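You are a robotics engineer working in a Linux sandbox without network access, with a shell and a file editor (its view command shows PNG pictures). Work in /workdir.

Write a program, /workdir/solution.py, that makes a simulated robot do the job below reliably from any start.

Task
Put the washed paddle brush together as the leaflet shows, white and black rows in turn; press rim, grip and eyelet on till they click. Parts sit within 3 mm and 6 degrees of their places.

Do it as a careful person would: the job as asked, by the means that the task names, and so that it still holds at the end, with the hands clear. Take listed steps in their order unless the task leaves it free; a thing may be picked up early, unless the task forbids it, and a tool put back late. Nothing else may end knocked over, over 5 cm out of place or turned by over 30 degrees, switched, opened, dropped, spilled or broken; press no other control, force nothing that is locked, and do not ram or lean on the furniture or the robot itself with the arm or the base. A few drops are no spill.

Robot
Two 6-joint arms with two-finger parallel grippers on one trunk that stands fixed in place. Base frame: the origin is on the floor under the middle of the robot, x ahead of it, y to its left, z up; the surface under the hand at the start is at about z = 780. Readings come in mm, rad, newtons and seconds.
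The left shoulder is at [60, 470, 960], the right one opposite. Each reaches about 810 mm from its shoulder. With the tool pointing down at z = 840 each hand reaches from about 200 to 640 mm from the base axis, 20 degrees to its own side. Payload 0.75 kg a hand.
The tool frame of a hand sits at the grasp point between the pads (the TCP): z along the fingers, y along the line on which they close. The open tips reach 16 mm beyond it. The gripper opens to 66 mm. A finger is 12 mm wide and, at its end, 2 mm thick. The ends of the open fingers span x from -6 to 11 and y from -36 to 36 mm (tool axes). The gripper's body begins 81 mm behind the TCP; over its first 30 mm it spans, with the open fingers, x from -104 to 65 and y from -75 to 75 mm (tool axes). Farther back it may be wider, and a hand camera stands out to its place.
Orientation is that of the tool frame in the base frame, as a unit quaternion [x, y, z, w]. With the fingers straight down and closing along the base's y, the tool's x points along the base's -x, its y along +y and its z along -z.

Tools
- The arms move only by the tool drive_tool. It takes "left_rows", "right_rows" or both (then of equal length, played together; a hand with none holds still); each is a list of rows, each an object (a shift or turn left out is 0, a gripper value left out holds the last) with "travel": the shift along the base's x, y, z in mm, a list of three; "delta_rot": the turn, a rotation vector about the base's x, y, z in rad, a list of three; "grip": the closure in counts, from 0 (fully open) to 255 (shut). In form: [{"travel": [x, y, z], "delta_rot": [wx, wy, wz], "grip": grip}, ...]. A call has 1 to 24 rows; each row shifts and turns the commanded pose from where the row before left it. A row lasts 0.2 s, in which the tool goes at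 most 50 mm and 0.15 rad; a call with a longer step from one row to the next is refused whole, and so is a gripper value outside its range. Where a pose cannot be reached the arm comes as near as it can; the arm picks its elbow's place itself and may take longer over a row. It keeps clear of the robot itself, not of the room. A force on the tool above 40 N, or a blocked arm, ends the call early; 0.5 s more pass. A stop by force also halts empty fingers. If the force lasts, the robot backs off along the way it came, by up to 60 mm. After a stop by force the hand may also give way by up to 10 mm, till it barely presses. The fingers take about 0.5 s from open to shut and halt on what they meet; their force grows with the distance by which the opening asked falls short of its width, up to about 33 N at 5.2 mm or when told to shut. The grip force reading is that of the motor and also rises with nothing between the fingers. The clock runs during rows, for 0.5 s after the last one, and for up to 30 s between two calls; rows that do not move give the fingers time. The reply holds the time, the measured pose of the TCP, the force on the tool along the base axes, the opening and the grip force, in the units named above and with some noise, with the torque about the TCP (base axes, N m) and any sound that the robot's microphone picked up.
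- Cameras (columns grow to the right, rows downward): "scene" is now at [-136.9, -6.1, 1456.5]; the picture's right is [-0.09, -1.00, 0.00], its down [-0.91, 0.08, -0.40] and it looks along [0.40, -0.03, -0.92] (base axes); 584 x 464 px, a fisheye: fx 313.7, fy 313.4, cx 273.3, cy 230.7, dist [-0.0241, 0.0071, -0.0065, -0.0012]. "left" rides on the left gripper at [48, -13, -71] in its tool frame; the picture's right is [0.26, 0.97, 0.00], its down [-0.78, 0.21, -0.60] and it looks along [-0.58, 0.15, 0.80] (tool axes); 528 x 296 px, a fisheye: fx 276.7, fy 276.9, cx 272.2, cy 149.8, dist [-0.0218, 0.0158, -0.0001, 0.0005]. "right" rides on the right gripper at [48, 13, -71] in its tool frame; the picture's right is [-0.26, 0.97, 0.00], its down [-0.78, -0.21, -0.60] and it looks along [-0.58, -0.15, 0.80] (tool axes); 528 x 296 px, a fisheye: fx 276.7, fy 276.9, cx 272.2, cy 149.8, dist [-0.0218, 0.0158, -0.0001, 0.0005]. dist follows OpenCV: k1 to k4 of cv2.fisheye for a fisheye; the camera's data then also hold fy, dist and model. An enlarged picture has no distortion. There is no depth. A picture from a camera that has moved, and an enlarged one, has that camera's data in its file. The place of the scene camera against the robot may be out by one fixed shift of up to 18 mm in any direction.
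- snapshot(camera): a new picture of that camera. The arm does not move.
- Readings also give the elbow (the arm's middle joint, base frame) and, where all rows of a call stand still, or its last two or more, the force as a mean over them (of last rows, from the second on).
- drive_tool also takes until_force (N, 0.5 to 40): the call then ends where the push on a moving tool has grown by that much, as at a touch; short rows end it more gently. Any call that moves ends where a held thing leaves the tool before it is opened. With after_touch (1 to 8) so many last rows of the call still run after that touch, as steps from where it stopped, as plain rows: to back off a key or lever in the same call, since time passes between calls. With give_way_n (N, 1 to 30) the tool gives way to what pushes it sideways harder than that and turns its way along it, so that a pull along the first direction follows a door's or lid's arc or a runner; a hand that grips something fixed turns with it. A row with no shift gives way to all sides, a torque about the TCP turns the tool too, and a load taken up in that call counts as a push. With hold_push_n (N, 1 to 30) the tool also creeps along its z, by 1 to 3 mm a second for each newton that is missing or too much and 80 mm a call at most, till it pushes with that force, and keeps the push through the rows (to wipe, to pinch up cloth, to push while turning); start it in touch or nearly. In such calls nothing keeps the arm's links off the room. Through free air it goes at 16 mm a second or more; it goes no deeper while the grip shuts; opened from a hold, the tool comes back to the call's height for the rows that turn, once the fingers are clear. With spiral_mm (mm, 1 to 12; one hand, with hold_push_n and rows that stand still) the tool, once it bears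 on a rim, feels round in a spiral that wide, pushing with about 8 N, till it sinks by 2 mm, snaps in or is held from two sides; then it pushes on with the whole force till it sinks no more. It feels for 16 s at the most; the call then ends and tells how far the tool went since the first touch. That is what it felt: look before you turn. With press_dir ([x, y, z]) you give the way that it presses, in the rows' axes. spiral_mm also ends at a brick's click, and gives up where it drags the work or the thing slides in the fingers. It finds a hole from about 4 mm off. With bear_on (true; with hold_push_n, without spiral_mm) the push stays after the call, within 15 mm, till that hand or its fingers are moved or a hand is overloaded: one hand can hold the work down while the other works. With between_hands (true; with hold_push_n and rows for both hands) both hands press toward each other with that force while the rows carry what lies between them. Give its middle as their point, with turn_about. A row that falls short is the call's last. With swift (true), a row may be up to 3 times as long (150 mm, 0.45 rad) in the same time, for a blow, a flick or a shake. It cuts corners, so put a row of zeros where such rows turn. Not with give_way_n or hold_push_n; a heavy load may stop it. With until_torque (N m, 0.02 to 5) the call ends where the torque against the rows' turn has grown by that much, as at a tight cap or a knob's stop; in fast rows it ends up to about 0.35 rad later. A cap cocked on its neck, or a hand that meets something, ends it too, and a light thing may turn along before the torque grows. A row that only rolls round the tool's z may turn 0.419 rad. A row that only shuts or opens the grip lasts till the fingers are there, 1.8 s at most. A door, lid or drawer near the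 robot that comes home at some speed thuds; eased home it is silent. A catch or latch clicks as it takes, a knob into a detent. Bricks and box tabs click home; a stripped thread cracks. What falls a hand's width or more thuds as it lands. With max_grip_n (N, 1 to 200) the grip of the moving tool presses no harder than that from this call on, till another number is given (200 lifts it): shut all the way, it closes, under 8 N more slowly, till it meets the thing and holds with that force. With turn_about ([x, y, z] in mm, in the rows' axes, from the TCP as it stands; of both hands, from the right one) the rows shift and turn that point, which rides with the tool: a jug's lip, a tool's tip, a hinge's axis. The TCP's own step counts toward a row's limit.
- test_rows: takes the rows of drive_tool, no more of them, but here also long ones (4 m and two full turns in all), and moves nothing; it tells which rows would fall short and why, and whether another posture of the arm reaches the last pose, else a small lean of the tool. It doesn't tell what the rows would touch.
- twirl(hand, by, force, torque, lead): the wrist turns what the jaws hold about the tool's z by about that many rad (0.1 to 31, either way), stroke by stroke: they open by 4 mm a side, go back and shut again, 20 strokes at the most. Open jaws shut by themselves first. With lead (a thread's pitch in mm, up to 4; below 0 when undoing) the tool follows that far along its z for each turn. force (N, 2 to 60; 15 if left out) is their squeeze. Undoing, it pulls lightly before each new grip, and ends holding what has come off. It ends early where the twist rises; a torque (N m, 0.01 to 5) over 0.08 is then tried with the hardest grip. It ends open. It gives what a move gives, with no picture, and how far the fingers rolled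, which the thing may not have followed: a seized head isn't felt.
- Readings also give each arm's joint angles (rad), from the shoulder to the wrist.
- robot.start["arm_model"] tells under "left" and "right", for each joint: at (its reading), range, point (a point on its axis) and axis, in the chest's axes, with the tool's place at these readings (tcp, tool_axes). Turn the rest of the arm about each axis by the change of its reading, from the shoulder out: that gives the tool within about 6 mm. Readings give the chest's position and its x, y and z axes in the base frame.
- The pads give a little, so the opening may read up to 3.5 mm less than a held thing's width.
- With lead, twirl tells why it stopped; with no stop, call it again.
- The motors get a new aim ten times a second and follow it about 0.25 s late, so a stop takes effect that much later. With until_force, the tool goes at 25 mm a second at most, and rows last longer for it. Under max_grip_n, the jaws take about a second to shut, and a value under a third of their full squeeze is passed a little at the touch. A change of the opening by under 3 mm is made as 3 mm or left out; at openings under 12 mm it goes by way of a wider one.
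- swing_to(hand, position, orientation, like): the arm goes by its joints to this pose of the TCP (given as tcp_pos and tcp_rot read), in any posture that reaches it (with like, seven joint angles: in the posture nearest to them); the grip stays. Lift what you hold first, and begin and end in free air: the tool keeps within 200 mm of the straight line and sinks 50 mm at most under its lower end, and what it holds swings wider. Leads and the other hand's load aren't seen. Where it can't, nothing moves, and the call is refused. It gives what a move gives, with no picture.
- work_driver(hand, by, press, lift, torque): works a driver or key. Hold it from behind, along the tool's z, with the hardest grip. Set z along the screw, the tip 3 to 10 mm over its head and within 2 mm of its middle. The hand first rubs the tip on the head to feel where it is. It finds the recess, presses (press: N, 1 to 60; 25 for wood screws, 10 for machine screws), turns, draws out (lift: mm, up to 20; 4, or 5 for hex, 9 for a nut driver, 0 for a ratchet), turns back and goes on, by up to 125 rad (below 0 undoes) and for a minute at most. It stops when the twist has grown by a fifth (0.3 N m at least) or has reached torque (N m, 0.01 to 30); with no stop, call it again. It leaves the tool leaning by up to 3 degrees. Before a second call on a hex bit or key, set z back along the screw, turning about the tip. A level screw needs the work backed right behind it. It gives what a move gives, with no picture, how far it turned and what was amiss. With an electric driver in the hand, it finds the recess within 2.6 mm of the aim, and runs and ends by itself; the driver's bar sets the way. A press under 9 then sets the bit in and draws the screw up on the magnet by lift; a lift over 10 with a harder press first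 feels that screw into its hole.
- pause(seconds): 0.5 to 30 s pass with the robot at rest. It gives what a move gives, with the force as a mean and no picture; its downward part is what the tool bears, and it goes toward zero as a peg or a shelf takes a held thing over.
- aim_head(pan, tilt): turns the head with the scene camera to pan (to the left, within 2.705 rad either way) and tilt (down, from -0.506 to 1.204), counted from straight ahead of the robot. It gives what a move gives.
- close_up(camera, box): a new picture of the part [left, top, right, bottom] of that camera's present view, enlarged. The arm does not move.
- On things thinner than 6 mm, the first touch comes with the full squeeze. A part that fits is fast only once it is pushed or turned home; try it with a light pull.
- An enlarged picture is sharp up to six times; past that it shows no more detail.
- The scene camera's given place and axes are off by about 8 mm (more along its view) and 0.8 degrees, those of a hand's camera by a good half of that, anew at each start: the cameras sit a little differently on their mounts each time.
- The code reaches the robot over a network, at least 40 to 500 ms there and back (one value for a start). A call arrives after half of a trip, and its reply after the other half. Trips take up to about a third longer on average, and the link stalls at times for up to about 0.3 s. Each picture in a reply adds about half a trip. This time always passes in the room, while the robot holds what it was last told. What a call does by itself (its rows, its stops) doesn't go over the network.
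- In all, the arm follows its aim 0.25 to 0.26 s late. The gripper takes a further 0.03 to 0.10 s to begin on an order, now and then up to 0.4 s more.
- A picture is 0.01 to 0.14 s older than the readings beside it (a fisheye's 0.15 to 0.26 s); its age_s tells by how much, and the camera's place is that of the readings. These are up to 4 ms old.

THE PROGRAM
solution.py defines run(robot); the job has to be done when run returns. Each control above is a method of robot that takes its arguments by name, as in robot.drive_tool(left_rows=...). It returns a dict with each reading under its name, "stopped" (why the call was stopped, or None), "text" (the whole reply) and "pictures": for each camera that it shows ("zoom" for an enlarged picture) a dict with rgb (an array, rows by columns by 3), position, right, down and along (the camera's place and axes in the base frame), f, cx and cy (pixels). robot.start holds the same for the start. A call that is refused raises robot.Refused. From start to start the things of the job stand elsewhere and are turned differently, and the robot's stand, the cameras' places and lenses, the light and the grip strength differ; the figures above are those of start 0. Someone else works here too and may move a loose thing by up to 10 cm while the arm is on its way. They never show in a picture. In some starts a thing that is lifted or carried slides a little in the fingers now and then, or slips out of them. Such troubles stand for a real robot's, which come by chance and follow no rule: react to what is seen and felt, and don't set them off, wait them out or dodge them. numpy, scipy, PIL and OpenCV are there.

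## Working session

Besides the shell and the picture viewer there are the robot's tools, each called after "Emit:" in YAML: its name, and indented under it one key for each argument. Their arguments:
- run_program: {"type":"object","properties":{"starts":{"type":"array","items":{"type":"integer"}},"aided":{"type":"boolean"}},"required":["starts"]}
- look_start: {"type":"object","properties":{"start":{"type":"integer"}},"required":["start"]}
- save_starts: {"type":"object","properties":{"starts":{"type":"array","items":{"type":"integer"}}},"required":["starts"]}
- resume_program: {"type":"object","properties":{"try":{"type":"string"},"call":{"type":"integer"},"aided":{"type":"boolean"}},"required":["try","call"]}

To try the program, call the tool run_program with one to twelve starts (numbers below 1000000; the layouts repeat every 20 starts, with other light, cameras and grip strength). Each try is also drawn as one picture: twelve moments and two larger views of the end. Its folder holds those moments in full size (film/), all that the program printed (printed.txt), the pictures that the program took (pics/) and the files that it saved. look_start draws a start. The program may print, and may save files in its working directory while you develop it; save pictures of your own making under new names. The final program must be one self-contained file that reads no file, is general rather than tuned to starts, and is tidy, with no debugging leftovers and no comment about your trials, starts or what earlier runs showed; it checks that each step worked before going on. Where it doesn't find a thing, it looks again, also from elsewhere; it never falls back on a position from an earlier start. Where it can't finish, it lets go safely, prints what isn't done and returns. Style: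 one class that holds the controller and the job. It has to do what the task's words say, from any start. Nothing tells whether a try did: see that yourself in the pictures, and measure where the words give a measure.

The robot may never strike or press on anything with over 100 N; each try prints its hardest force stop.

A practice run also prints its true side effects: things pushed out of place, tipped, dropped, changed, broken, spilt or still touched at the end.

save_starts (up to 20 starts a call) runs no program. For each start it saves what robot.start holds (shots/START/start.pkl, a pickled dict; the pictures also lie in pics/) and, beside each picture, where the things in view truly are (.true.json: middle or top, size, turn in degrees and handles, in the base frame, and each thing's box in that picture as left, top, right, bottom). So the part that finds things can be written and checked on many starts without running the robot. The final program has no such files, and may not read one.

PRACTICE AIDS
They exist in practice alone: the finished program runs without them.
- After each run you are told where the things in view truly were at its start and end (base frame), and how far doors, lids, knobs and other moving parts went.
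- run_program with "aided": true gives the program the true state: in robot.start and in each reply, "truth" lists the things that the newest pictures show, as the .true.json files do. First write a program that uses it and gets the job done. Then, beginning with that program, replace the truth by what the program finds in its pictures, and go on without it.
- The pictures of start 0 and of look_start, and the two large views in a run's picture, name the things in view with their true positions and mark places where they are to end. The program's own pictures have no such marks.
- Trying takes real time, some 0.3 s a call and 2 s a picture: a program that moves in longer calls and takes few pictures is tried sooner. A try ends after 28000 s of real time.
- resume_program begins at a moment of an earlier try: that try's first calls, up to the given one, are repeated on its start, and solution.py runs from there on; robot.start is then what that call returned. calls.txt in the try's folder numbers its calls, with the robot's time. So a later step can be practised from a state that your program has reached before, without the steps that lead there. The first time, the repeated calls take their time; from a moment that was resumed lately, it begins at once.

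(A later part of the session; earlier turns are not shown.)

```bash
cd /workdir; ls; ls dev runs; wc -l dev/*.py solution.py; cat dev/base.py dev/kin.py dev/ctl0.py
```

```text
dev
list.py
pics
runs
shots
solution.py
start0
v
dev:
an1.py
an2.py
an3.py
an4.py
base.py
ctl0.py
kin.py
m_body.py
m_fin.py
mont.py
pm.py
vis0.py

runs:
002_start1
003_start0
004_start0
005_start0
005_start16
005_start3
005_start6
006_start1
006_start3
007_start16
007_start3
007_start6
008_start3
   14 dev/an1.py
   32 dev/an2.py
   23 dev/an3.py
   15 dev/an4.py
   69 dev/base.py
   26 dev/ctl0.py
   28 dev/kin.py
   24 dev/m_body.py
   44 dev/m_fin.py
   11 dev/mont.py
   10 dev/pm.py
  100 dev/vis0.py
  142 solution.py
  538 total
import numpy as np, cv2, pickle
from scipy.spatial.transform import Rotation as Rot
from PIL import Image
VERB=False
def down(yaw):
    return Rot.from_euler('z',yaw,degrees=True).as_matrix()@np.diag([-1.,1,-1])
class B:
    def __init__(s,robot):
        s.r=robot; s.last=robot.start
        s.cmd={h:s.pose(h) for h in('left','right')}
    def pose(s,h):
        return np.array(s.last[h+'_tcp_pos'],float),Rot.from_quat(s.last[h+'_tcp_rot']).as_matrix()
    def move(s,h,p,R=None,grip=None,step=35,**kw):
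        p0,R0=s.cmd[h]
        if R is None:R=R0
        p=np.array(p,float)
        w=Rot.from_matrix(R@R0.T).as_rotvec();d=p-p0
        n=int(max(1,np.ceil(np.linalg.norm(d)/step),np.ceil(np.linalg.norm(w)/0.13)))
        row={'travel':(d/n).tolist(),'delta_rot':(w/n).tolist()}
        if grip is not None: row['grip']=grip
        k=n
        while k>0:
            s.last=s.r.drive_tool(**{h+'_rows':[row]*min(k,24)},**kw);k-=24
        s.cmd[h]=(p,R)
        q,Q=s.pose(h)
        if VERB: print(h,'cmd',p.round(1),'got',q,'rot err',np.degrees(Rot.from_matrix(Q@R.T).as_rotvec()).round(1),'F',s.last[h+'_ft_force'],s.last['stopped'],list(s.last['pictures']),s.last['time_s'])
        return s.last
def project(pic,P):
    d=np.atleast_2d(P)-pic['position']
    x,y,z=d@pic['right'],d@pic['down'],d@pic['along']
    if pic.get('model')=='fisheye':
        r=np.hypot(x,y);t=np.arctan2(r,z);k=pic['dist']
        td=t*(1+k[0]*t**2+k[1]*t**4+k[2]*t**6+k[3]*t**8)
        s=td/np.maximum(r,1e-9)
        return np.stack([pic['cx']+pic['f']*x*s,pic['cy']+pic['fy']*y*s],1)
    return np.stack([pic['cx']+pic['f']*x/z,pic['cy']+pic.get('fy',pic['f'])*y/z],1)
def tool(yaw,pitch=0,roll=0):
    return down(yaw)@Rot.from_euler('yx',[pitch,roll],degrees=True).as_matrix()
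class C(B):
    def cam(s,h):
        if not hasattr(s,'cams'):
            s.cams={}
            for k in('left','right'):
                p=s.r.start['pictures'][k]
                t=np.array(s.r.start[k+'_tcp_pos']);R=Rot.from_quat(s.r.start[k+'_tcp_rot']).as_matrix()
                s.cams[k]=(R.T@(p['position']-t),R.T@np.stack([p['right'],p['down'],p['along']],1),p)
        return s.cams[h]
    def pic(s,h):
        c,A,p=s.cam(h);t,R=s.pose(h)
        q=dict(p);q['position']=t+R@c;M=R@A;q['right'],q['down'],q['along']=M.T
        return q
    def zoom(s,h,P,size,name):
        pic=s.pic(h) if h!='scene' else s.scene
        H,W=pic['rgb'].shape[:2]
        u,v=project(pic,np.array(P,float))[0]
        w=size*pic['f']/np.linalg.norm(np.array(P)-pic['position'])/2
        box=[int(max(0,u-w)),int(max(0,v-w)),int(min(W,u+w)),int(min(H,v+w))]
        if box[2]-box[0]<8 or box[3]-box[1]<8: print('no box',name);return
        z=s.r.close_up(camera=h,box=box)['pictures']['zoom']
        if VERB: print(name,box,z['f'],z['cx'],z['cy'])
        pass
        pickle.dump((z,{k:v for k,v in s.last.items() if k!='pictures'}),open(name+'.pkl','wb'))
    def view(s,h,P,R,dist,off=18):
        c,A,_=s.cam(h)
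        ray=A@np.array([0,-np.sin(np.radians(off)),np.cos(np.radians(off))])
        t=np.array(P)-R@(c+dist*ray)
        s.move(h,t,R)
        s.move(h,t+(t-s.pose(h)[0])*0.7,R)
        s.last=s.r.pause(seconds=0.5)
import numpy as np
from scipy.spatial.transform import Rotation as Rot
class Arm:
    def __init__(s,start,h):
        m=start['arm_model'][h]; k=[0,1,3,4,5,6]
        s.c=np.array(start['chest position']);
        s.q0=np.array(m['at'])[k]; s.rng=np.array(m['range'])[k]
        s.pt=np.array(m['point'])[k]+s.c; s.ax=np.array(m['axis'])[k]; s.ax/=np.linalg.norm(s.ax,axis=1)[:,None]
        s.tcp=np.array(m['tcp'])+s.c; s.R=Rot.from_matrix(np.array(m['tool_axes']).T).as_matrix()
    def fk(s,q):
        R=np.eye(3);t=np.zeros(3);P=[];A=[]
        for i in range(6):
            P.append(R@s.pt[i]+t);A.append(R@s.ax[i])
            Ri=Rot.from_rotvec(s.ax[i]*(q[i]-s.q0[i])).as_matrix()
            t=t+R@(s.pt[i]-Ri@s.pt[i]);R=R@Ri
        p=R@s.tcp+t;P=np.array(P);A=np.array(A)
        J=np.vstack([np.cross(A,p-P).T,A.T])
        return p,R@s.R,J,P
    def ik(s,p,R,q):
        q=np.array(q,float)
        for i in range(60):
            a,B,J,_=s.fk(q)
            e=np.r_[p-a,200*Rot.from_matrix(R@B.T).as_rotvec()]
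            if np.abs(e).max()<1e-3:return q
            J=J*np.array([1,1,1,200,200,200])[:,None]
            d=np.linalg.solve(J.T@J+4*np.eye(6),J.T@e)
            q=np.clip(q+d*min(1,0.3/np.abs(d).max()),s.rng[:,0],s.rng[:,1])
        return None
class D(C):
    SH={'left':np.array([60,470,960.]),'right':np.array([60,-470,960.])}
    def reach(s,h,p,R):
        return np.linalg.norm(np.array(p)-199.7*R[:,2]-s.SH[h])
    def az(s,h,p):
        d=np.array(p)-s.SH[h];return np.degrees(np.arctan2(d[1],d[0]))
    def go(s,h,p,R,**kw):
        assert s.reach(h,p,R)<598,(p,s.reach(h,p,R))
        s.move(h,p,R,**kw)
        if s.last['stopped']: print(s.last['stopped']);s.cmd[h]=s.pose(h)
        e=np.linalg.norm(s.pose(h)[0]-s.cmd[h][0])
        if e>14:print('desync',e,s.last['text'][:300]);s.cmd[h]=s.pose(h)
    def see(s,h,P,dyaw,pitch,dist,size,name,off=20):
        c,A,_=s.cam(h)
        R=tool(s.az(h,P)+dyaw,pitch)
        ray=A@np.array([0,-np.sin(np.radians(off)),np.cos(np.radians(off))])
        t=np.array(P)-R@(c+dist*ray)
        low=min((t+R@np.array(v))[2] for v in[(-104,0,-81),(65,0,-81),(0,0,16),(75,0,-71)])
        if s.reach(h,t,R)>595 or low<818: print('skip',name,round(s.reach(h,t,R)),round(low));return
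        p0,R0=s.cmd[h]
        ang=np.linalg.norm(Rot.from_matrix(R@R0.T).as_rotvec())
        if ang>2.0:
            mid=(p0+t)/2;mid[2]=max(mid[2],870);Rm=tool(s.az(h,P))
            if s.reach(h,mid,Rm)<595:s.go(h,mid,Rm)
        s.go(h,t,R);s.last=s.r.pause(seconds=0.5)
        s.zoom(h,P,size,name)
```

```bash
cd /workdir; cat dev/vis0.py dev/m_body.py dev/m_fin.py dev/pm.py; cat list.py
```

```text
import numpy as np, cv2, pickle
from types import SimpleNamespace as NS
from scipy.spatial.transform import Rotation as Rot
def frame(p=(0,0,0),R=None):
    T=np.eye(4);T[:3,3]=p
    if R is not None:T[:3,:3]=R
    return T
def rz(d):return Rot.from_euler('z',d,degrees=True).as_matrix()
def app(T,P):return np.asarray(P,float)@T[:3,:3].T+T[:3,3]
inv=np.linalg.inv
def view(z):
    R=Rot.from_matrix(np.stack([z['right'],z['down'],z['along']],1)).as_matrix()
    return NS(rgb=z['rgb'],f=z['f'],c=np.array([z['cx'],z['cy']]),T=frame(z['position'],R))
def proj(v,Pc):return v.c+v.f*Pc[...,:2]/Pc[...,2:]
def rectify(v,Tco,z,x0,x1,y0,y1,s):
    X,Y=np.meshgrid(np.arange(x0,x1,1/s),np.arange(y1,y0,-1/s))
    uv=proj(v,app(Tco,np.stack([X,Y,X*0+z],-1))).astype('f4')
    im=cv2.remap(v.rgb,uv[...,0],uv[...,1],cv2.INTER_CUBIC)
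    im=np.clip(im*(235/np.percentile(im,99.5)),0,255).astype('u1')
    for x in range(int(np.ceil(x0/5))*5,int(x1),5):
        u=int(round((x-x0)*s));cv2.line(im,(u,0),(u,12 if x%10 else 24),(255,255,0),1)
        if x%10==0:cv2.putText(im,str(x),(u+2,24),0,0.4,(255,255,0),1)
    for y in range(int(np.ceil(y0/5))*5,int(y1),5):
        u=int(round((y1-y)*s));cv2.line(im,(0,u),(12 if y%10 else 24,u),(255,255,0),1)
        if y%10==0:cv2.putText(im,str(y),(12,u-2),0,0.4,(255,255,0),1)
    return im
def line(a,b,n):
    a,b=np.array(a,float),np.array(b,float);t=(np.arange(n)+.5)/n
    return a+t[:,None]*(b-a),np.tile((b-a)/np.linalg.norm(b-a),(n,1))
def arc(c,r,a0,a1,n):
    t=np.radians(a0+(a1-a0)*(np.arange(n)+.5)/n)
    return np.array(c)+r*np.stack([np.cos(t),np.sin(t),0*t],1),np.stack([-np.sin(t),np.cos(t),0*t],1)
def cat(*L):return np.vstack([l[0] for l in L]),np.vstack([l[1] for l in L])
def rrect(cx,a,b,r,z,na,nb,nr):
    L=[line([cx+a,-b+r,z],[cx+a,b-r,z],nb),line([cx+a-r,b,z],[cx-a+r,b,z],na),line([cx-a,b-r,z],[cx-a,-b+r,z],nb),line([cx-a+r,-b,z],[cx+a-r,-b,z],na)]
    if nr:L+=[arc([cx+sx*(a-r),sy*(b-r),z],r,k*90,k*90+90,nr) for k,(sx,sy) in enumerate([(1,1),(-1,1),(-1,-1),(1,-1)])]
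    return cat(*L)
def visible(P,eye,boxes):
    d=eye-P;ok=np.ones(len(P),bool)
    for b in boxes:
        lo=np.array(b[0::2])+.2;hi=np.array(b[1::2])-.2
        t0=(lo-P)/d;t1=(hi-P)/d
        ok&=~(np.maximum(np.minimum(t0,t1).max(1),0)<np.minimum(np.maximum(t0,t1).min(1),1))
    return ok
def measure(v,Tco,P,T,rng,mask=None):
    Pc=app(Tco,P);u=proj(v,Pc);t=proj(v,app(Tco,P+.1*T))-u;t/=np.linalg.norm(t,axis=1)[:,None];n=np.stack([t[:,1],-t[:,0]],1)
    s=np.arange(-rng-1,rng+1.01,.5)
    if not hasattr(v,'sm'):v.sm=cv2.GaussianBlur(v.rgb.astype('f4'),(0,0),.8)
    pr=0
    for k in(-3,-1.5,0,1.5,3):
        g=(u[:,None]+n[:,None]*s[None,:,None]+t[:,None]*k).astype('f4')
        pr=pr+cv2.remap(v.sm,g[...,0],g[...,1],cv2.INTER_LINEAR,borderMode=cv2.BORDER_REPLICATE)/5
    g=np.linalg.norm(pr[:,2:]-pr[:,:-2],axis=2);s=s[1:-1]
    w=np.sqrt(g)*np.exp(-.5*(s/(rng*.7))**2);w[:,1:-1]*=(g[:,1:-1]>=g[:,2:])&(g[:,1:-1]>=g[:,:-2]);w[:,[0,-1]]=0
    i=np.clip(w.argmax(1),1,len(s)-2);k=np.arange(len(P));a,b,c=g[k,i-1],g[k,i],g[k,i+1]
    off=s[i]+.25*(a-c)/np.minimum(a-2*b+c,-1e-6)
    ok=(w.max(1)>0)&(b>2)&(u>4).all(1)&(u<v.rgb.shape[0]-4).all(1)
    if mask is not None:
        ui=np.clip(u.round().astype(int),0,v.rgb.shape[0]-1);ok&=~mask[ui[:,1],ui[:,0]]
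    return u+n*off[:,None],n,np.minimum(b/8,1)*ok
def bump(T,x):return T@frame(x[:3],Rot.from_rotvec(x[3:]).as_matrix())
def pnp(v,P,U,T0=None):
    K=np.array([[v.f,0,v.c[0]],[0,v.f,v.c[1]],[0,0,1]])
    ok,r,t=cv2.solvePnP(np.array(P,float),np.array(U,float),K,None,flags=cv2.SOLVEPNP_SQPNP)
    return frame(t.ravel(),cv2.Rodrigues(r)[0])
def draw(v,Tco,P,s=1.5):
    im=cv2.resize(np.clip(v.rgb*(235/np.percentile(v.rgb,99.5)),0,255).astype('u1'),None,fx=s,fy=s,interpolation=cv2.INTER_CUBIC)
    for u in proj(v,app(Tco,P)):
        x,y=np.round((u+.5)*s-.5).astype(int)
        if 0<=x<im.shape[1] and 0<=y<im.shape[0]:im[y:y+2,x:x+2]=(0,255,0)
    return im
def save(name,ims,cols):
    h=max(i.shape[0] for i in ims);w=max(i.shape[1] for i in ims)
    W=np.zeros((h*((len(ims)+cols-1)//cols),w*cols,3),'u1')
    for k,i in enumerate(ims):W[h*(k//cols):h*(k//cols)+i.shape[0],w*(k%cols):w*(k%cols)+i.shape[1]]=i
    cv2.imwrite(name,W[...,::-1])
from scipy.optimize import least_squares
def bundle(views,Ts,model,par,free,ranges,masks=None,sig=.5):
    par=dict(par)
    for rng in ranges:
        P,T,B=model(par);obs=[]
        for k,(v,Tc) in enumerate(zip(views,Ts)):
            vis=visible(P,inv(Tc)[:3,3],B)
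            u,n,w=measure(v,Tc,P,T,rng,None if masks is None else masks[k]);obs.append((u,n,w*vis))
        p0=np.array([par[k] for k in free],float)
        def res(x):
            q=dict(par);q.update(zip(free,p0+x[:len(free)]));P=model(q)[0];r=[x[:len(free)]*.3]
            for k,(v,Tc,(u,n,w)) in enumerate(zip(views,Ts,obs)):
                Tk=bump(Tc,x[len(free)+6*k:][:6]);m=w>0
                r.append((((proj(v,app(Tk,P[m]))-u[m])*n[m]).sum(1))*np.sqrt(w[m]))
            return np.concatenate(r)
        s=least_squares(res,np.zeros(len(free)+6*len(views)),loss='cauchy',f_scale=max(sig,rng/6),x_scale=np.r_[np.ones(len(free)),np.tile([1,1,1,.02,.02,.02],len(views))],max_nfev=15)
        par.update(zip(free,p0+s.x[:len(free)]));Ts=[bump(Tc,s.x[len(free)+6*k:][:6]) for k,Tc in enumerate(Ts)]
    print('median res',np.median(np.abs(s.fun)).round(2),{k:round(float(par[k]),2) for k in free})
    return Ts,par
def load(run,name):
    z,r=pickle.load(open(f'runs/{run}/{name}.pkl','rb'));v=view(z);v.r=r;return v
def dark(v,t=.3):
    g=cv2.GaussianBlur(v.rgb.astype('f4'),(0,0),1.5).max(2);m=(g<t*np.percentile(g,95)).astype('u1')
    return cv2.dilate(cv2.morphologyEx(m,cv2.MORPH_OPEN,np.ones((21,21))),np.ones((13,13)))>0
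from vis0 import *
def model(p):
    g=lambda k:p[k]
    L=[rrect(0,52,29,g('R'),g('zh'),40,20,4),rrect(0,g('a'),g('b'),g('r'),g('zh'),40,20,3),rrect(0,g('a'),g('b'),g('r'),g('zf'),40,20,0),rrect(0,52,29,g('R'),0,20,10,0)]
    B=[(-52,52,-22,22,0,g('zf')),(-45,45,-29,29,0,g('zf')),(-48,48,g('b'),29,0,g('zh')),(-48,48,-29,-g('b'),0,g('zh')),(g('a'),52,-25,25,0,g('zh')),(-52,-g('a'),-25,25,0,g('zh')),(-70,-53,-12,12,0,11)]
    return (*cat(*L),B)
par=dict(R=7,zh=7,a=48.5,b=25.5,r=3.5,zf=3)
C={'head0':[(66,146),(469,235),(437,409),None],'head1':[(76,436),(163,83),(379,132),(239,457)],'head2':[(59,102),(487,196),(444,342),(113,281)],'head3':[(98,385),(171,113),(420,165),(260,418)]}
views=[];Ts=[]
for n,c in C.items():
    v=load('004_start0',n);views.append(v)
    Tw=frame([510,-6,780],rz(-90));T0=inv(v.T)@Tw
    P=np.array([[52,-29,7],[-52,-29,7],[-52,29,7],[52,29,7]],float)
    if n=='head0':c[3]=(88,352)
    if n in('head1','head3'):c=[c[0],c[1],c[2],c[3]]
    Ts.append(pnp(v,P,c))
M=[dark(v) for v in views]
Ts,par=bundle(views,Ts,model,par,[],[10,6],M)
Ts,par=bundle(views,Ts,model,par,list(par),[5,3,3,2],M)
for v,T in zip(views,Ts):
    W=v.T@T;print(W[:3,3].round(1),np.degrees(Rot.from_matrix(W[:3,:3]@rz(90)).as_rotvec()).round(1))
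P,T,B=model(par)
save('v/a.png',[draw(v,Tc,P[visible(P,inv(Tc)[:3,3],B)]) for v,Tc in zip(views,Ts)],2)
pickle.dump(Ts,open('v/headT.pkl','wb'))
from vis0 import *
def model(p,gap):
    L=[]
    for s in(1,-1):
        def pt(sx,outer,h):
            return [ (6+p['fp']*h) if sx>0 else (-p['w']+6-p['fn']*h), s*(gap/2+p['y0']+(p['t']+p['so']*h if outer else p['si']*h)),16-h]
        L+=[line(pt(1,1,1),pt(1,1,30),20),line(pt(1,0,1),pt(1,0,30),12),line(pt(-1,0,1),pt(-1,0,30),20),line(pt(1,0,0),pt(1,1,0),3),line(pt(1,0,0),pt(-1,0,0),10)]
    return cat(*L)
par=dict(fp=.33,fn=.03,w=12,y0=0,t=1.8,so=.35,si=.08)
groups=[]
for run in('007_start3','007_start16'):
    for h in('left','right'):
        G=[]
        for g in(0,100,190):
            v=load(run,f'fin_{h}{g}');v.gap=v.r[h+'_finger_gap'];G.append(v)
        T0=inv(v.T)@frame(v.r[h+'_tcp_pos'],Rot.from_quat(v.r[h+'_tcp_rot']).as_matrix())
        groups.append([G,T0,T0.copy()])
# coarse start from the tips' corners
for G,T0,T in groups:
    best=None
    v=G[0];g=cv2.GaussianBlur(v.rgb.astype('f4'),(0,0),3).mean(2);gx,gy=cv2.Sobel(g,-1,1,0),cv2.Sobel(g,-1,0,1)
    P,Tn=model(par,66)
    D=np.stack(np.meshgrid(*[np.arange(-9,9.1,.75)]*3),-1).reshape(-1,3)
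    Pc=app(T0,P);u=proj(v,Pc[None]+D[:,None]).round().astype(int).clip(0,527)
    t=proj(v,app(T0,P+Tn))-proj(v,Pc);t/=np.linalg.norm(t,axis=1)[:,None]
    sc=np.sqrt(np.abs(gx[u[...,1],u[...,0]]*t[:,1]-gy[u[...,1],u[...,0]]*t[:,0])).sum(1)
    T[:3,3]+=D[sc.argmax()]
free=list(par)
for rng in(14,10,7,5,3,2):
    obs=[[measure(v,T,*model(par,v.gap),rng) for v in G] for G,T0,T in groups]
    p0=np.array([par[k] for k in free],float)
    def res(x):
        q=dict(zip(free,p0+x[:7]));r=[]
        for k,(G,T0,T) in enumerate(groups):
            Tk=bump(T,x[7+6*k:][:6]);r.append(Rot.from_matrix(Tk[:3,:3]@T0[:3,:3].T).as_rotvec()/.008*.7)
            for v,(u,n,w) in zip(G,obs[k]):
                r.append(((proj(v,app(Tk,model(q,v.gap)[0]))-u)*n).sum(1)*np.sqrt(w))
        return np.concatenate(r)
    s=least_squares(res,np.zeros(7+24),loss='cauchy',f_scale=max(.4,rng/5),x_scale='jac',max_nfev=20)
    par=dict(zip(free,p0+s.x[:7]))
    for k,g in enumerate(groups):g[2]=bump(g[2],s.x[7+6*k:][:6])
print(np.median(np.abs(s.fun)),{k:round(v,3) for k,v in par.items()})
for G,T0,T in groups:print([v.gap for v in G],inv(T)[:3,3].round(2),np.degrees(Rot.from_matrix(T[:3,:3]@T0[:3,:3].T).as_rotvec()).round(2))
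save('v/a.png',[draw(v,T,model(par,v.gap)[0],1) for G,T0,T in groups[1:3] for v in G],3)
import sys
from vis0 import *
run,cols,sc=sys.argv[1],int(sys.argv[2]),float(sys.argv[3])
ims=[]
for n in sys.argv[4:]:
    try:v=load(*(n.split('/') if '/' in n else (run,n)))
    except FileNotFoundError: print('no',n);continue
    im=np.clip(255*(v.rgb/np.percentile(v.rgb,99.5))**.8,0,255).astype('u1')
    im=cv2.resize(im,None,fx=sc,fy=sc,interpolation=cv2.INTER_AREA);cv2.putText(im,n,(3,14),0,.5,(255,255,0),1);ims.append(im)
save('v/a.png',ims,cols)
import json,pickle
for s in range(20):
    things={}
    for c in ['scene','left','right']:
        t=json.load(open(f'shots/{s}/pics/000_{c}.true.json'))
        for x in t['things']:
            things[(x['name'],str(x.get('centre',x.get('top'))))]=x
    st=pickle.load(open(f'shots/{s}/start.pkl','rb'))
    print('---',s, st['left_tcp_pos'],st['right_tcp_pos'],st['head pan, tilt'])
    rows=[]
    for x in things.values():
        if 'row' in x['name']:
            rows.append((x['centre'][1],x['name'][0]))
            r=x
        elif 'size' in x: print('  ',x['name'][-10:],[int(a) for a in x['centre']],int(x['yaw']),x['tilt'] or '', x['foot_top_z'] if x['tilt'] else '',end=';')
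        else: print('  ',{k:v for k,v in x.items() if k!='box'},end=';')
    print('   rows',''.join(b for a,b in sorted(rows)))
```

View /workdir/start0/pics/000_scene.png

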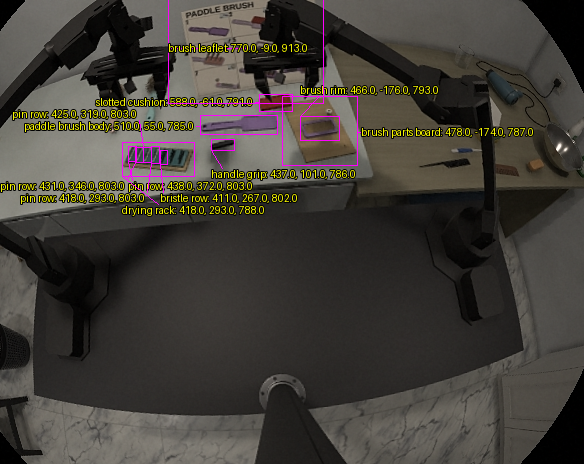

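```bash
cd /workdir; rm -f v/a.png; python3 dev/pm.py 004_start0 3 0.9 head0 handle0 handle1 hole0 grip0 grip1 rows0 rim0 cush0; python3 list.py
```

```text
--- 0 [288.7, 205.1, 1105.4] [348.0, -57.9, 1034.7] [-0.087, 1.159]
   brush body [510, 55, 785] -90  ;   ed cushion [588, -61, 791] -88 7 [780.0, 802.0];   brush rim [466, -176, 793] -80  ;   andle grip [437, 101, 786] 101  ;   ing eyelet [526, -216, 796] -89  ;   arts board [478, -174, 787] -80  ;   rying rack [418, 293, 788] -104  ;   sh leaflet [770, -9, 913] -83  ;   rows bbbpppp
--- 1 [340.9, 89.5, 1019.8] [354.1, -220.2, 1055.8] [-0.082, 0.674]
   brush body [552, -144, 785] -89  ;   ed cushion [445, -242, 785] 2  ;   brush rim [518, -380, 793] -93  ;   andle grip [611, -127, 786] -39  ;   ing eyelet [447, -111, 788] -29  ;   rying rack [438, 85, 788] -92  ;   arts board [530, -381, 787] -93  ;   rows bbbpppp
--- 2 [285.4, 44.6, 1072.4] [310.6, -167.2, 1065.6] [0.024, 1.201]
   brush body [461, -112, 785] -98  ;   ed cushion [404, -150, 790] -4 6 [780.0, 800.0];   brush rim [418, -335, 793] -90  ;   andle grip [298, -155, 786] -179  ;   ing eyelet [535, -154, 788] 139  ;   rying rack [343, 144, 788] -76  ;   arts board [430, -335, 787] -90  ;   sh leaflet [696, -145, 913] -92  ;   rows bbbpppp
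--- 3 [396.7, 362.0, 1018.5] [285.3, -40.5, 1064.0] [0.414, 0.934]
   brush body [405, 46, 785] -103  ;   ed cushion [307, -20, 785] 73  ;   brush rim [368, -185, 793] -90  ;   andle grip [228, -252, 786] -34  ;   ing eyelet [283, -113, 796] -145  ;   rying rack [333, 296, 788] -91  ;   hairbrush [574, 340, 796] 1  ;   {'name': 'hair clump', 'centre': [646.0, 342.0, 814.0], 'corners': [[682.0, 317.0, 806.0], [681.0, 370.0, 811.0], [611.0, 368.0, 806.0], [612.0, 315.0, 807.0]], 'top_z': 824.0};   hairbrush [563, 486, 796] 9  ;   rows bbbpppp
--- 4 [277.8, 79.3, 1070.6] [328.6, -127.2, 988.0] [-0.356, 0.956]
   brush body [524, -64, 785] -78  ;   ed cushion [564, -363, 792] 44 11 [777.0, 808.0];   brush rim [468, -285, 793] -90  ;   andle grip [391, -147, 786] 128  ;   ing eyelet [562, -219, 796] -6  ;   arts board [480, -285, 787] -90  ;   rying rack [404, 172, 788] -83  ;   rows bbbpppp
--- 5 [280.0, 67.1, 1044.2] [299.6, -186.5, 1091.1] [-0.428, 0.511]
   brush body [467, -118, 785] -101  ;   ed cushion [421, -192, 792] 152 7 [780.0, 804.0];   brush rim [413, -345, 793] -87  ;   andle grip [384, -43, 786] 48  ;   ing eyelet [272, -405, 788] 124  ;   rying rack [391, 144, 788] -85  ;   arts board [425, -344, 787] -87  ;   rows bbbpppp
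--- 6 [408.9, 339.3, 1026.1] [349.8, -49.4, 1020.2] [0.339, 1.201]
   brush body [510, 55, 785] -90  ;   ed cushion [425, 104, 785] 103  ;   brush rim [468, -188, 793] -91  ;   andle grip [581, -73, 786] 18  ;   ing eyelet [583, 91, 788] -122  ;   rying rack [386, 296, 788] -84  ;   arts board [480, -188, 787] -91  ;   hairbrush [674, 340, 796] 1  ;   hairbrush [663, 486, 796] 9  ;   rows bbbpppp
--- 7 [285.3, 44.0, 1059.6] [411.2, -299.6, 1032.0] [-0.325, 0.96]
   brush body [438, -124, 785] -105  ;   ed cushion [472, -170, 789] -101 11 [780.0, 799.0];   brush rim [369, -348, 793] -94  ;   andle grip [272, -197, 786] 153  ;   ing eyelet [410, -246, 788] 11 73 [774.0, 802.0];   arts board [381, -349, 787] -94  ;   rying rack [306, 138, 788] -91  ;   sh leaflet [642, -110, 913] -84  ;   hairbrush [574, 190, 796] 1  ;   rows bbbpppp
--- 8 [276.0, 85.1, 1059.1] [324.4, -138.9, 1043.8] [-0.028, 1.023]
   brush body [439, -63, 785] -89  ;   ed cushion [366, -112, 789] -48 4 [780.0, 797.0];   brush rim [418, -285, 793] -90  ;   andle grip [546, -49, 786] 177  ;   ing eyelet [578, -91, 788] -17  ;   rying rack [356, 189, 788] -102  ;   arts board [430, -285, 787] -90  ;   sh leaflet [706, -66, 913] -88  ;   rows bbbpppp
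--- 9 [319.9, 150.8, 1041.5] [281.5, -63.2, 1055.2] [-0.086, 0.579]
   brush body [408, 7, 785] -90  ;   ed cushion [436, -115, 793] -91 1 [787.0, 798.0];   brush rim [366, -233, 793] -90  ;   andle grip [314, 77, 786] -30  ;   ing eyelet [336, 12, 788] 125  ;   rying rack [283, 244, 788] -75  ;   arts board [378, -233, 787] -90  ;   sh leaflet [655, -41, 913] -82  ;   hairbrush [574, 290, 796] 1  ;   rows bbbpppp
--- 10 [301.7, 183.8, 1102.8] [327.3, -131.6, 1056.2] [-0.37, 0.754]
   brush body [503, 37, 785] -86  ;   ed cushion [561, -76, 790] -28 6 [780.0, 800.0];   brush rim [468, -235, 793] -90  ;   andle grip [378, -280, 794] -86  ;   ing eyelet [579, -414, 765] -24 73 [753.0, 777.0];   arts board [480, -235, 787] -90  ;   rying rack [409, 235, 788] -93  ;   rows bbbpppp
--- 11 [270.8, 102.3, 1059.5] [313.4, -162.1, 1038.1] [-0.084, 0.724]
   brush body [467, -75, 785] -88  ;   ed cushion [520, 18, 785] -107  ;   brush rim [417, -331, 793] -91  ;   andle grip [534, -122, 786] -72  ;   rying rack [338, 129, 788] -101  ;   arts board [429, -331, 787] -91  ;   sh leaflet [690, -120, 913] -95  ;   rows bbbpppp
--- 12 [262.9, 120.6, 1092.9] [313.8, -162.2, 1096.9] [-0.422, 0.972]
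   brush body [548, -60, 785] -106  ;   ed cushion [454, -128, 789] 131 4 [780.0, 798.0];   brush rim [518, -285, 793] -90  ;   andle grip [752, -362, 786] 160  ;   ing eyelet [379, -365, 788] 178  ;   rying rack [483, 195, 788] -101  ;   arts board [530, -285, 787] -90  ;   rows bbbpppp
--- 13 [319.9, 149.8, 1018.6] [330.3, -123.4, 988.0] [0.035, 0.457]
   brush body [599, 19, 785] -91  ;   ed cushion [456, 33, 785] -59  ;   brush rim [515, -234, 793] -90  ;   andle grip [396, -330, 786] -178  ;   ing eyelet [611, -293, 796] 11  ;   rying rack [459, 238, 788] -90  ;   arts board [527, -234, 787] -90  ;   rows bbbpppp
--- 14 [345.3, 69.7, 986.8] [386.2, -270.2, 1074.3] [-0.469, 1.103]
   brush body [453, -102, 785] -89  ;   ed cushion [449, -236, 793] -162 1 [787.0, 798.0];   brush rim [417, -342, 793] -89  ;   andle grip [516, -318, 794] -156  ;   ing eyelet [299, -131, 788] 34  ;   rying rack [357, 130, 788] -95  ;   arts board [429, -342, 787] -89  ;   hairbrush [624, 190, 796] 1  ;   {'name': 'hair clump', 'centre': [696.0, 192.0, 814.0], 'corners': [[732.0, 167.0, 806.0], [731.0, 220.0, 811.0], [661.0, 218.0, 806.0], [662.0, 165.0, 807.0]], 'top_z': 824.0};   rows bbbpppp
--- 15 [345.3, 69.6, 987.4] [344.8, -235.4, 1082.0] [0.098, 1.016]
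   brush body [387, -105, 785] -77  ;   ed cushion [455, -287, 793] 34  ;   brush rim [362, -345, 793] -87  ;   andle grip [504, -421, 786] 3  ;   ing eyelet [239, -172, 788] -134  ;   rying rack [300, 137, 788] -76  ;   arts board [374, -344, 787] -87  ;   hairbrush [574, 190, 796] 1  ;   sh leaflet [646, -172, 913] -91  ;   rows bbbpppp
--- 16 [369.9, 299.5, 1071.5] [341.7, -84.9, 987.2] [0.363, 1.009]
   brush body [412, 28, 785] -65  ;   ed cushion [486, 10, 789] -49 6 [780.0, 798.0];   brush rim [368, -185, 793] -90  ;   andle grip [252, -64, 786] -158  ;   ing eyelet [232, -130, 788] -25  ;   arts board [380, -185, 787] -90  ;   rying rack [301, 294, 788] -92  ;   sh leaflet [665, -28, 913] -94  ;   hairbrush [574, 340, 796] 1  ;   rows bbbpppp
--- 17 [332.6, 118.6, 1042.9] [334.9, -109.9, 1012.3] [0.25, 0.782]
   brush body [458, -37, 785] -91  ;   ed cushion [504, -65, 790] -119 7 [780.0, 800.0];   brush rim [415, -273, 793] -93  ;   andle grip [300, -238, 792] 164 11 [780.0, 804.0];   ing eyelet [475, -301, 796] 119  ;   rying rack [351, 179, 788] -102  ;   arts board [427, -274, 787] -93  ;   sh leaflet [693, -132, 913] -96  ;   hairbrush [624, 240, 796] 1  ;   rows bbbpppp
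--- 18 [340.9, 89.7, 1017.6] [306.9, -175.2, 1089.0] [-0.367, 0.84]
   brush body [527, -63, 785] -100  ;   ed cushion [546, -171, 791] 114 7 [780.0, 802.0];   brush rim [468, -335, 793] -90  ;   andle grip [321, -37, 786] -129  ;   ing eyelet [563, -348, 796] 140  ;   rying rack [398, 134, 788] -95  ;   arts board [480, -335, 787] -90  ;   hairbrush [674, 190, 796] 1  ;   rows bbbpppp
--- 19 [337.1, 103.6, 1033.6] [329.1, -126.1, 988.1] [0.283, 0.581]
   brush body [590, -27, 785] -108  ;   ed cushion [602, -291, 793] -86  ;   brush rim [512, -297, 793] -86  ;   andle grip [558, -128, 793] -9  ;   ing eyelet [502, -36, 788] -86  ;   rying rack [427, 182, 788] -87  ;   arts board [524, -296, 787] -86  ;   rows bbbpppp
```

View /workdir/v/a.png

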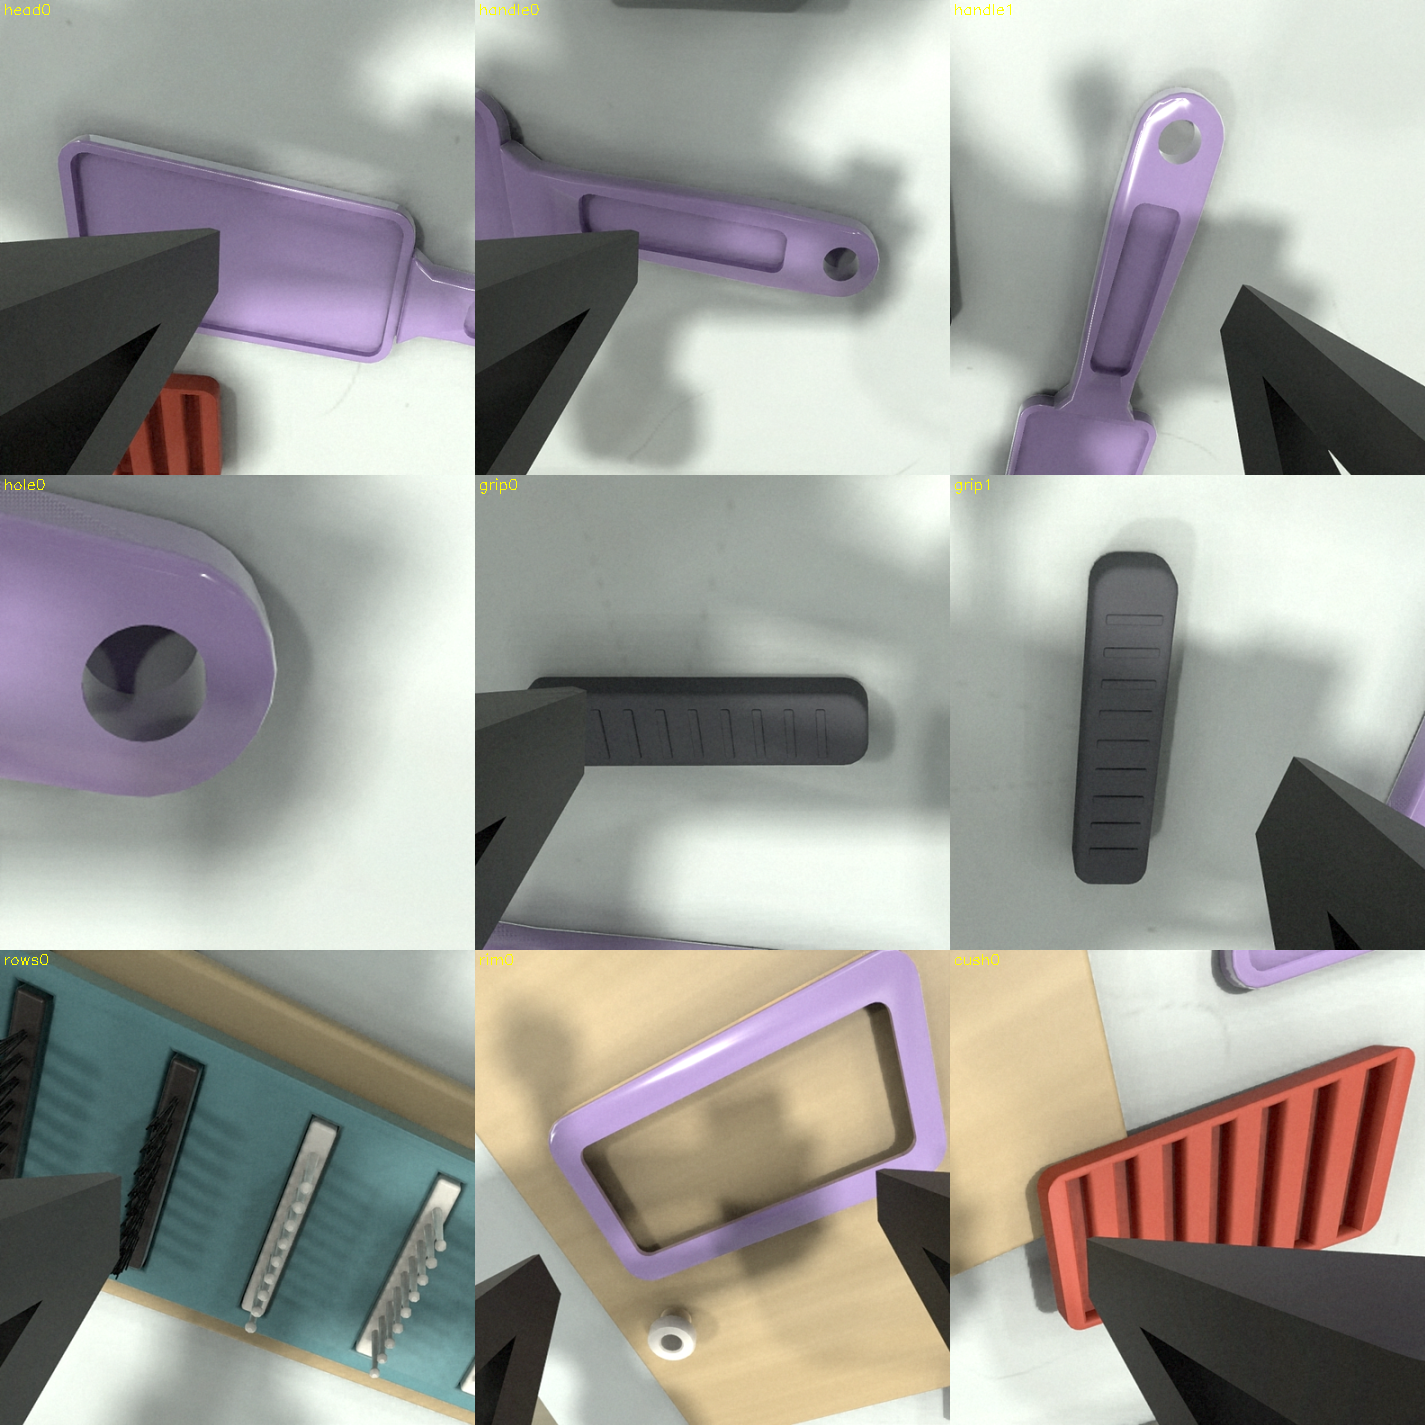

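```bash
cd /workdir; rm -f v/a.png; ls runs/007_start3 runs/007_start16 | tr '\n' ' '; python3 dev/pm.py 007_start3 3 0.8 cushion0 cushion1 cushion2 cushion3 cushion4 cushion5 rim0 rim1 rim2 rim3 rim4 rim5
```

```text
runs/007_start16: body0.pkl body1.pkl body2.pkl body3.pkl body4.pkl body5.pkl calls.txt cushion3.pkl cushion4.pkl cushion5.pkl eyelet0.pkl eyelet1.pkl eyelet2.pkl eyelet3.pkl film film.png fin_left0.pkl fin_left100.pkl fin_left190.pkl fin_left255.pkl fin_right0.pkl fin_right100.pkl fin_right190.pkl fin_right255.pkl grip0.pkl grip1.pkl grip2.pkl grip3.pkl hand0.pkl hand1.pkl hand2.pkl handle0.pkl handle1.pkl handle2.pkl handle3.pkl handle4.pkl handle5.pkl head1.pkl head2.pkl head3.pkl ilc_left.txt ilc_right.txt pics printed.txt rack0.pkl rack1.pkl rack2.pkl rack3.pkl rack4.pkl rack5.pkl rim0.pkl rim1.pkl rim2.pkl rim3.pkl rim4.pkl rim5.pkl sc0.pkl sc1.pkl sc2.pkl sc3.pkl sc4.pkl sc5.pkl scbody.pkl solution.py tips0.pkl tips1.pkl tips2.pkl truth.pkl  runs/007_start3: body0.pkl body1.pkl body2.pkl body3.pkl body4.pkl body5.pkl calls.txt cushion0.pkl cushion1.pkl cushion2.pkl cushion3.pkl eyelet0.pkl eyelet1.pkl eyelet2.pkl eyelet3.pkl eyelet4.pkl eyelet5.pkl film film.png fin_left0.pkl fin_left100.pkl fin_left190.pkl fin_left255.pkl fin_right0.pkl fin_right100.pkl fin_right190.pkl fin_right255.pkl grip0.pkl grip1.pkl grip2.pkl grip3.pkl handle0.pkl handle1.pkl handle2.pkl handle3.pkl handle4.pkl handle5.pkl head0.pkl head1.pkl head2.pkl head3.pkl ilc_left.txt pics printed.txt rack0.pkl rack1.pkl rack2.pkl rack3.pkl rack4.pkl rack5.pkl rim0.pkl rim1.pkl rim2.pkl rim3.pkl rim4.pkl rim5.pkl sc0.pkl sc1.pkl sc2.pkl sc3.pkl sc4.pkl sc5.pkl scbody.pkl solution.py truth.pkl no cushion4
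no cushion5
```

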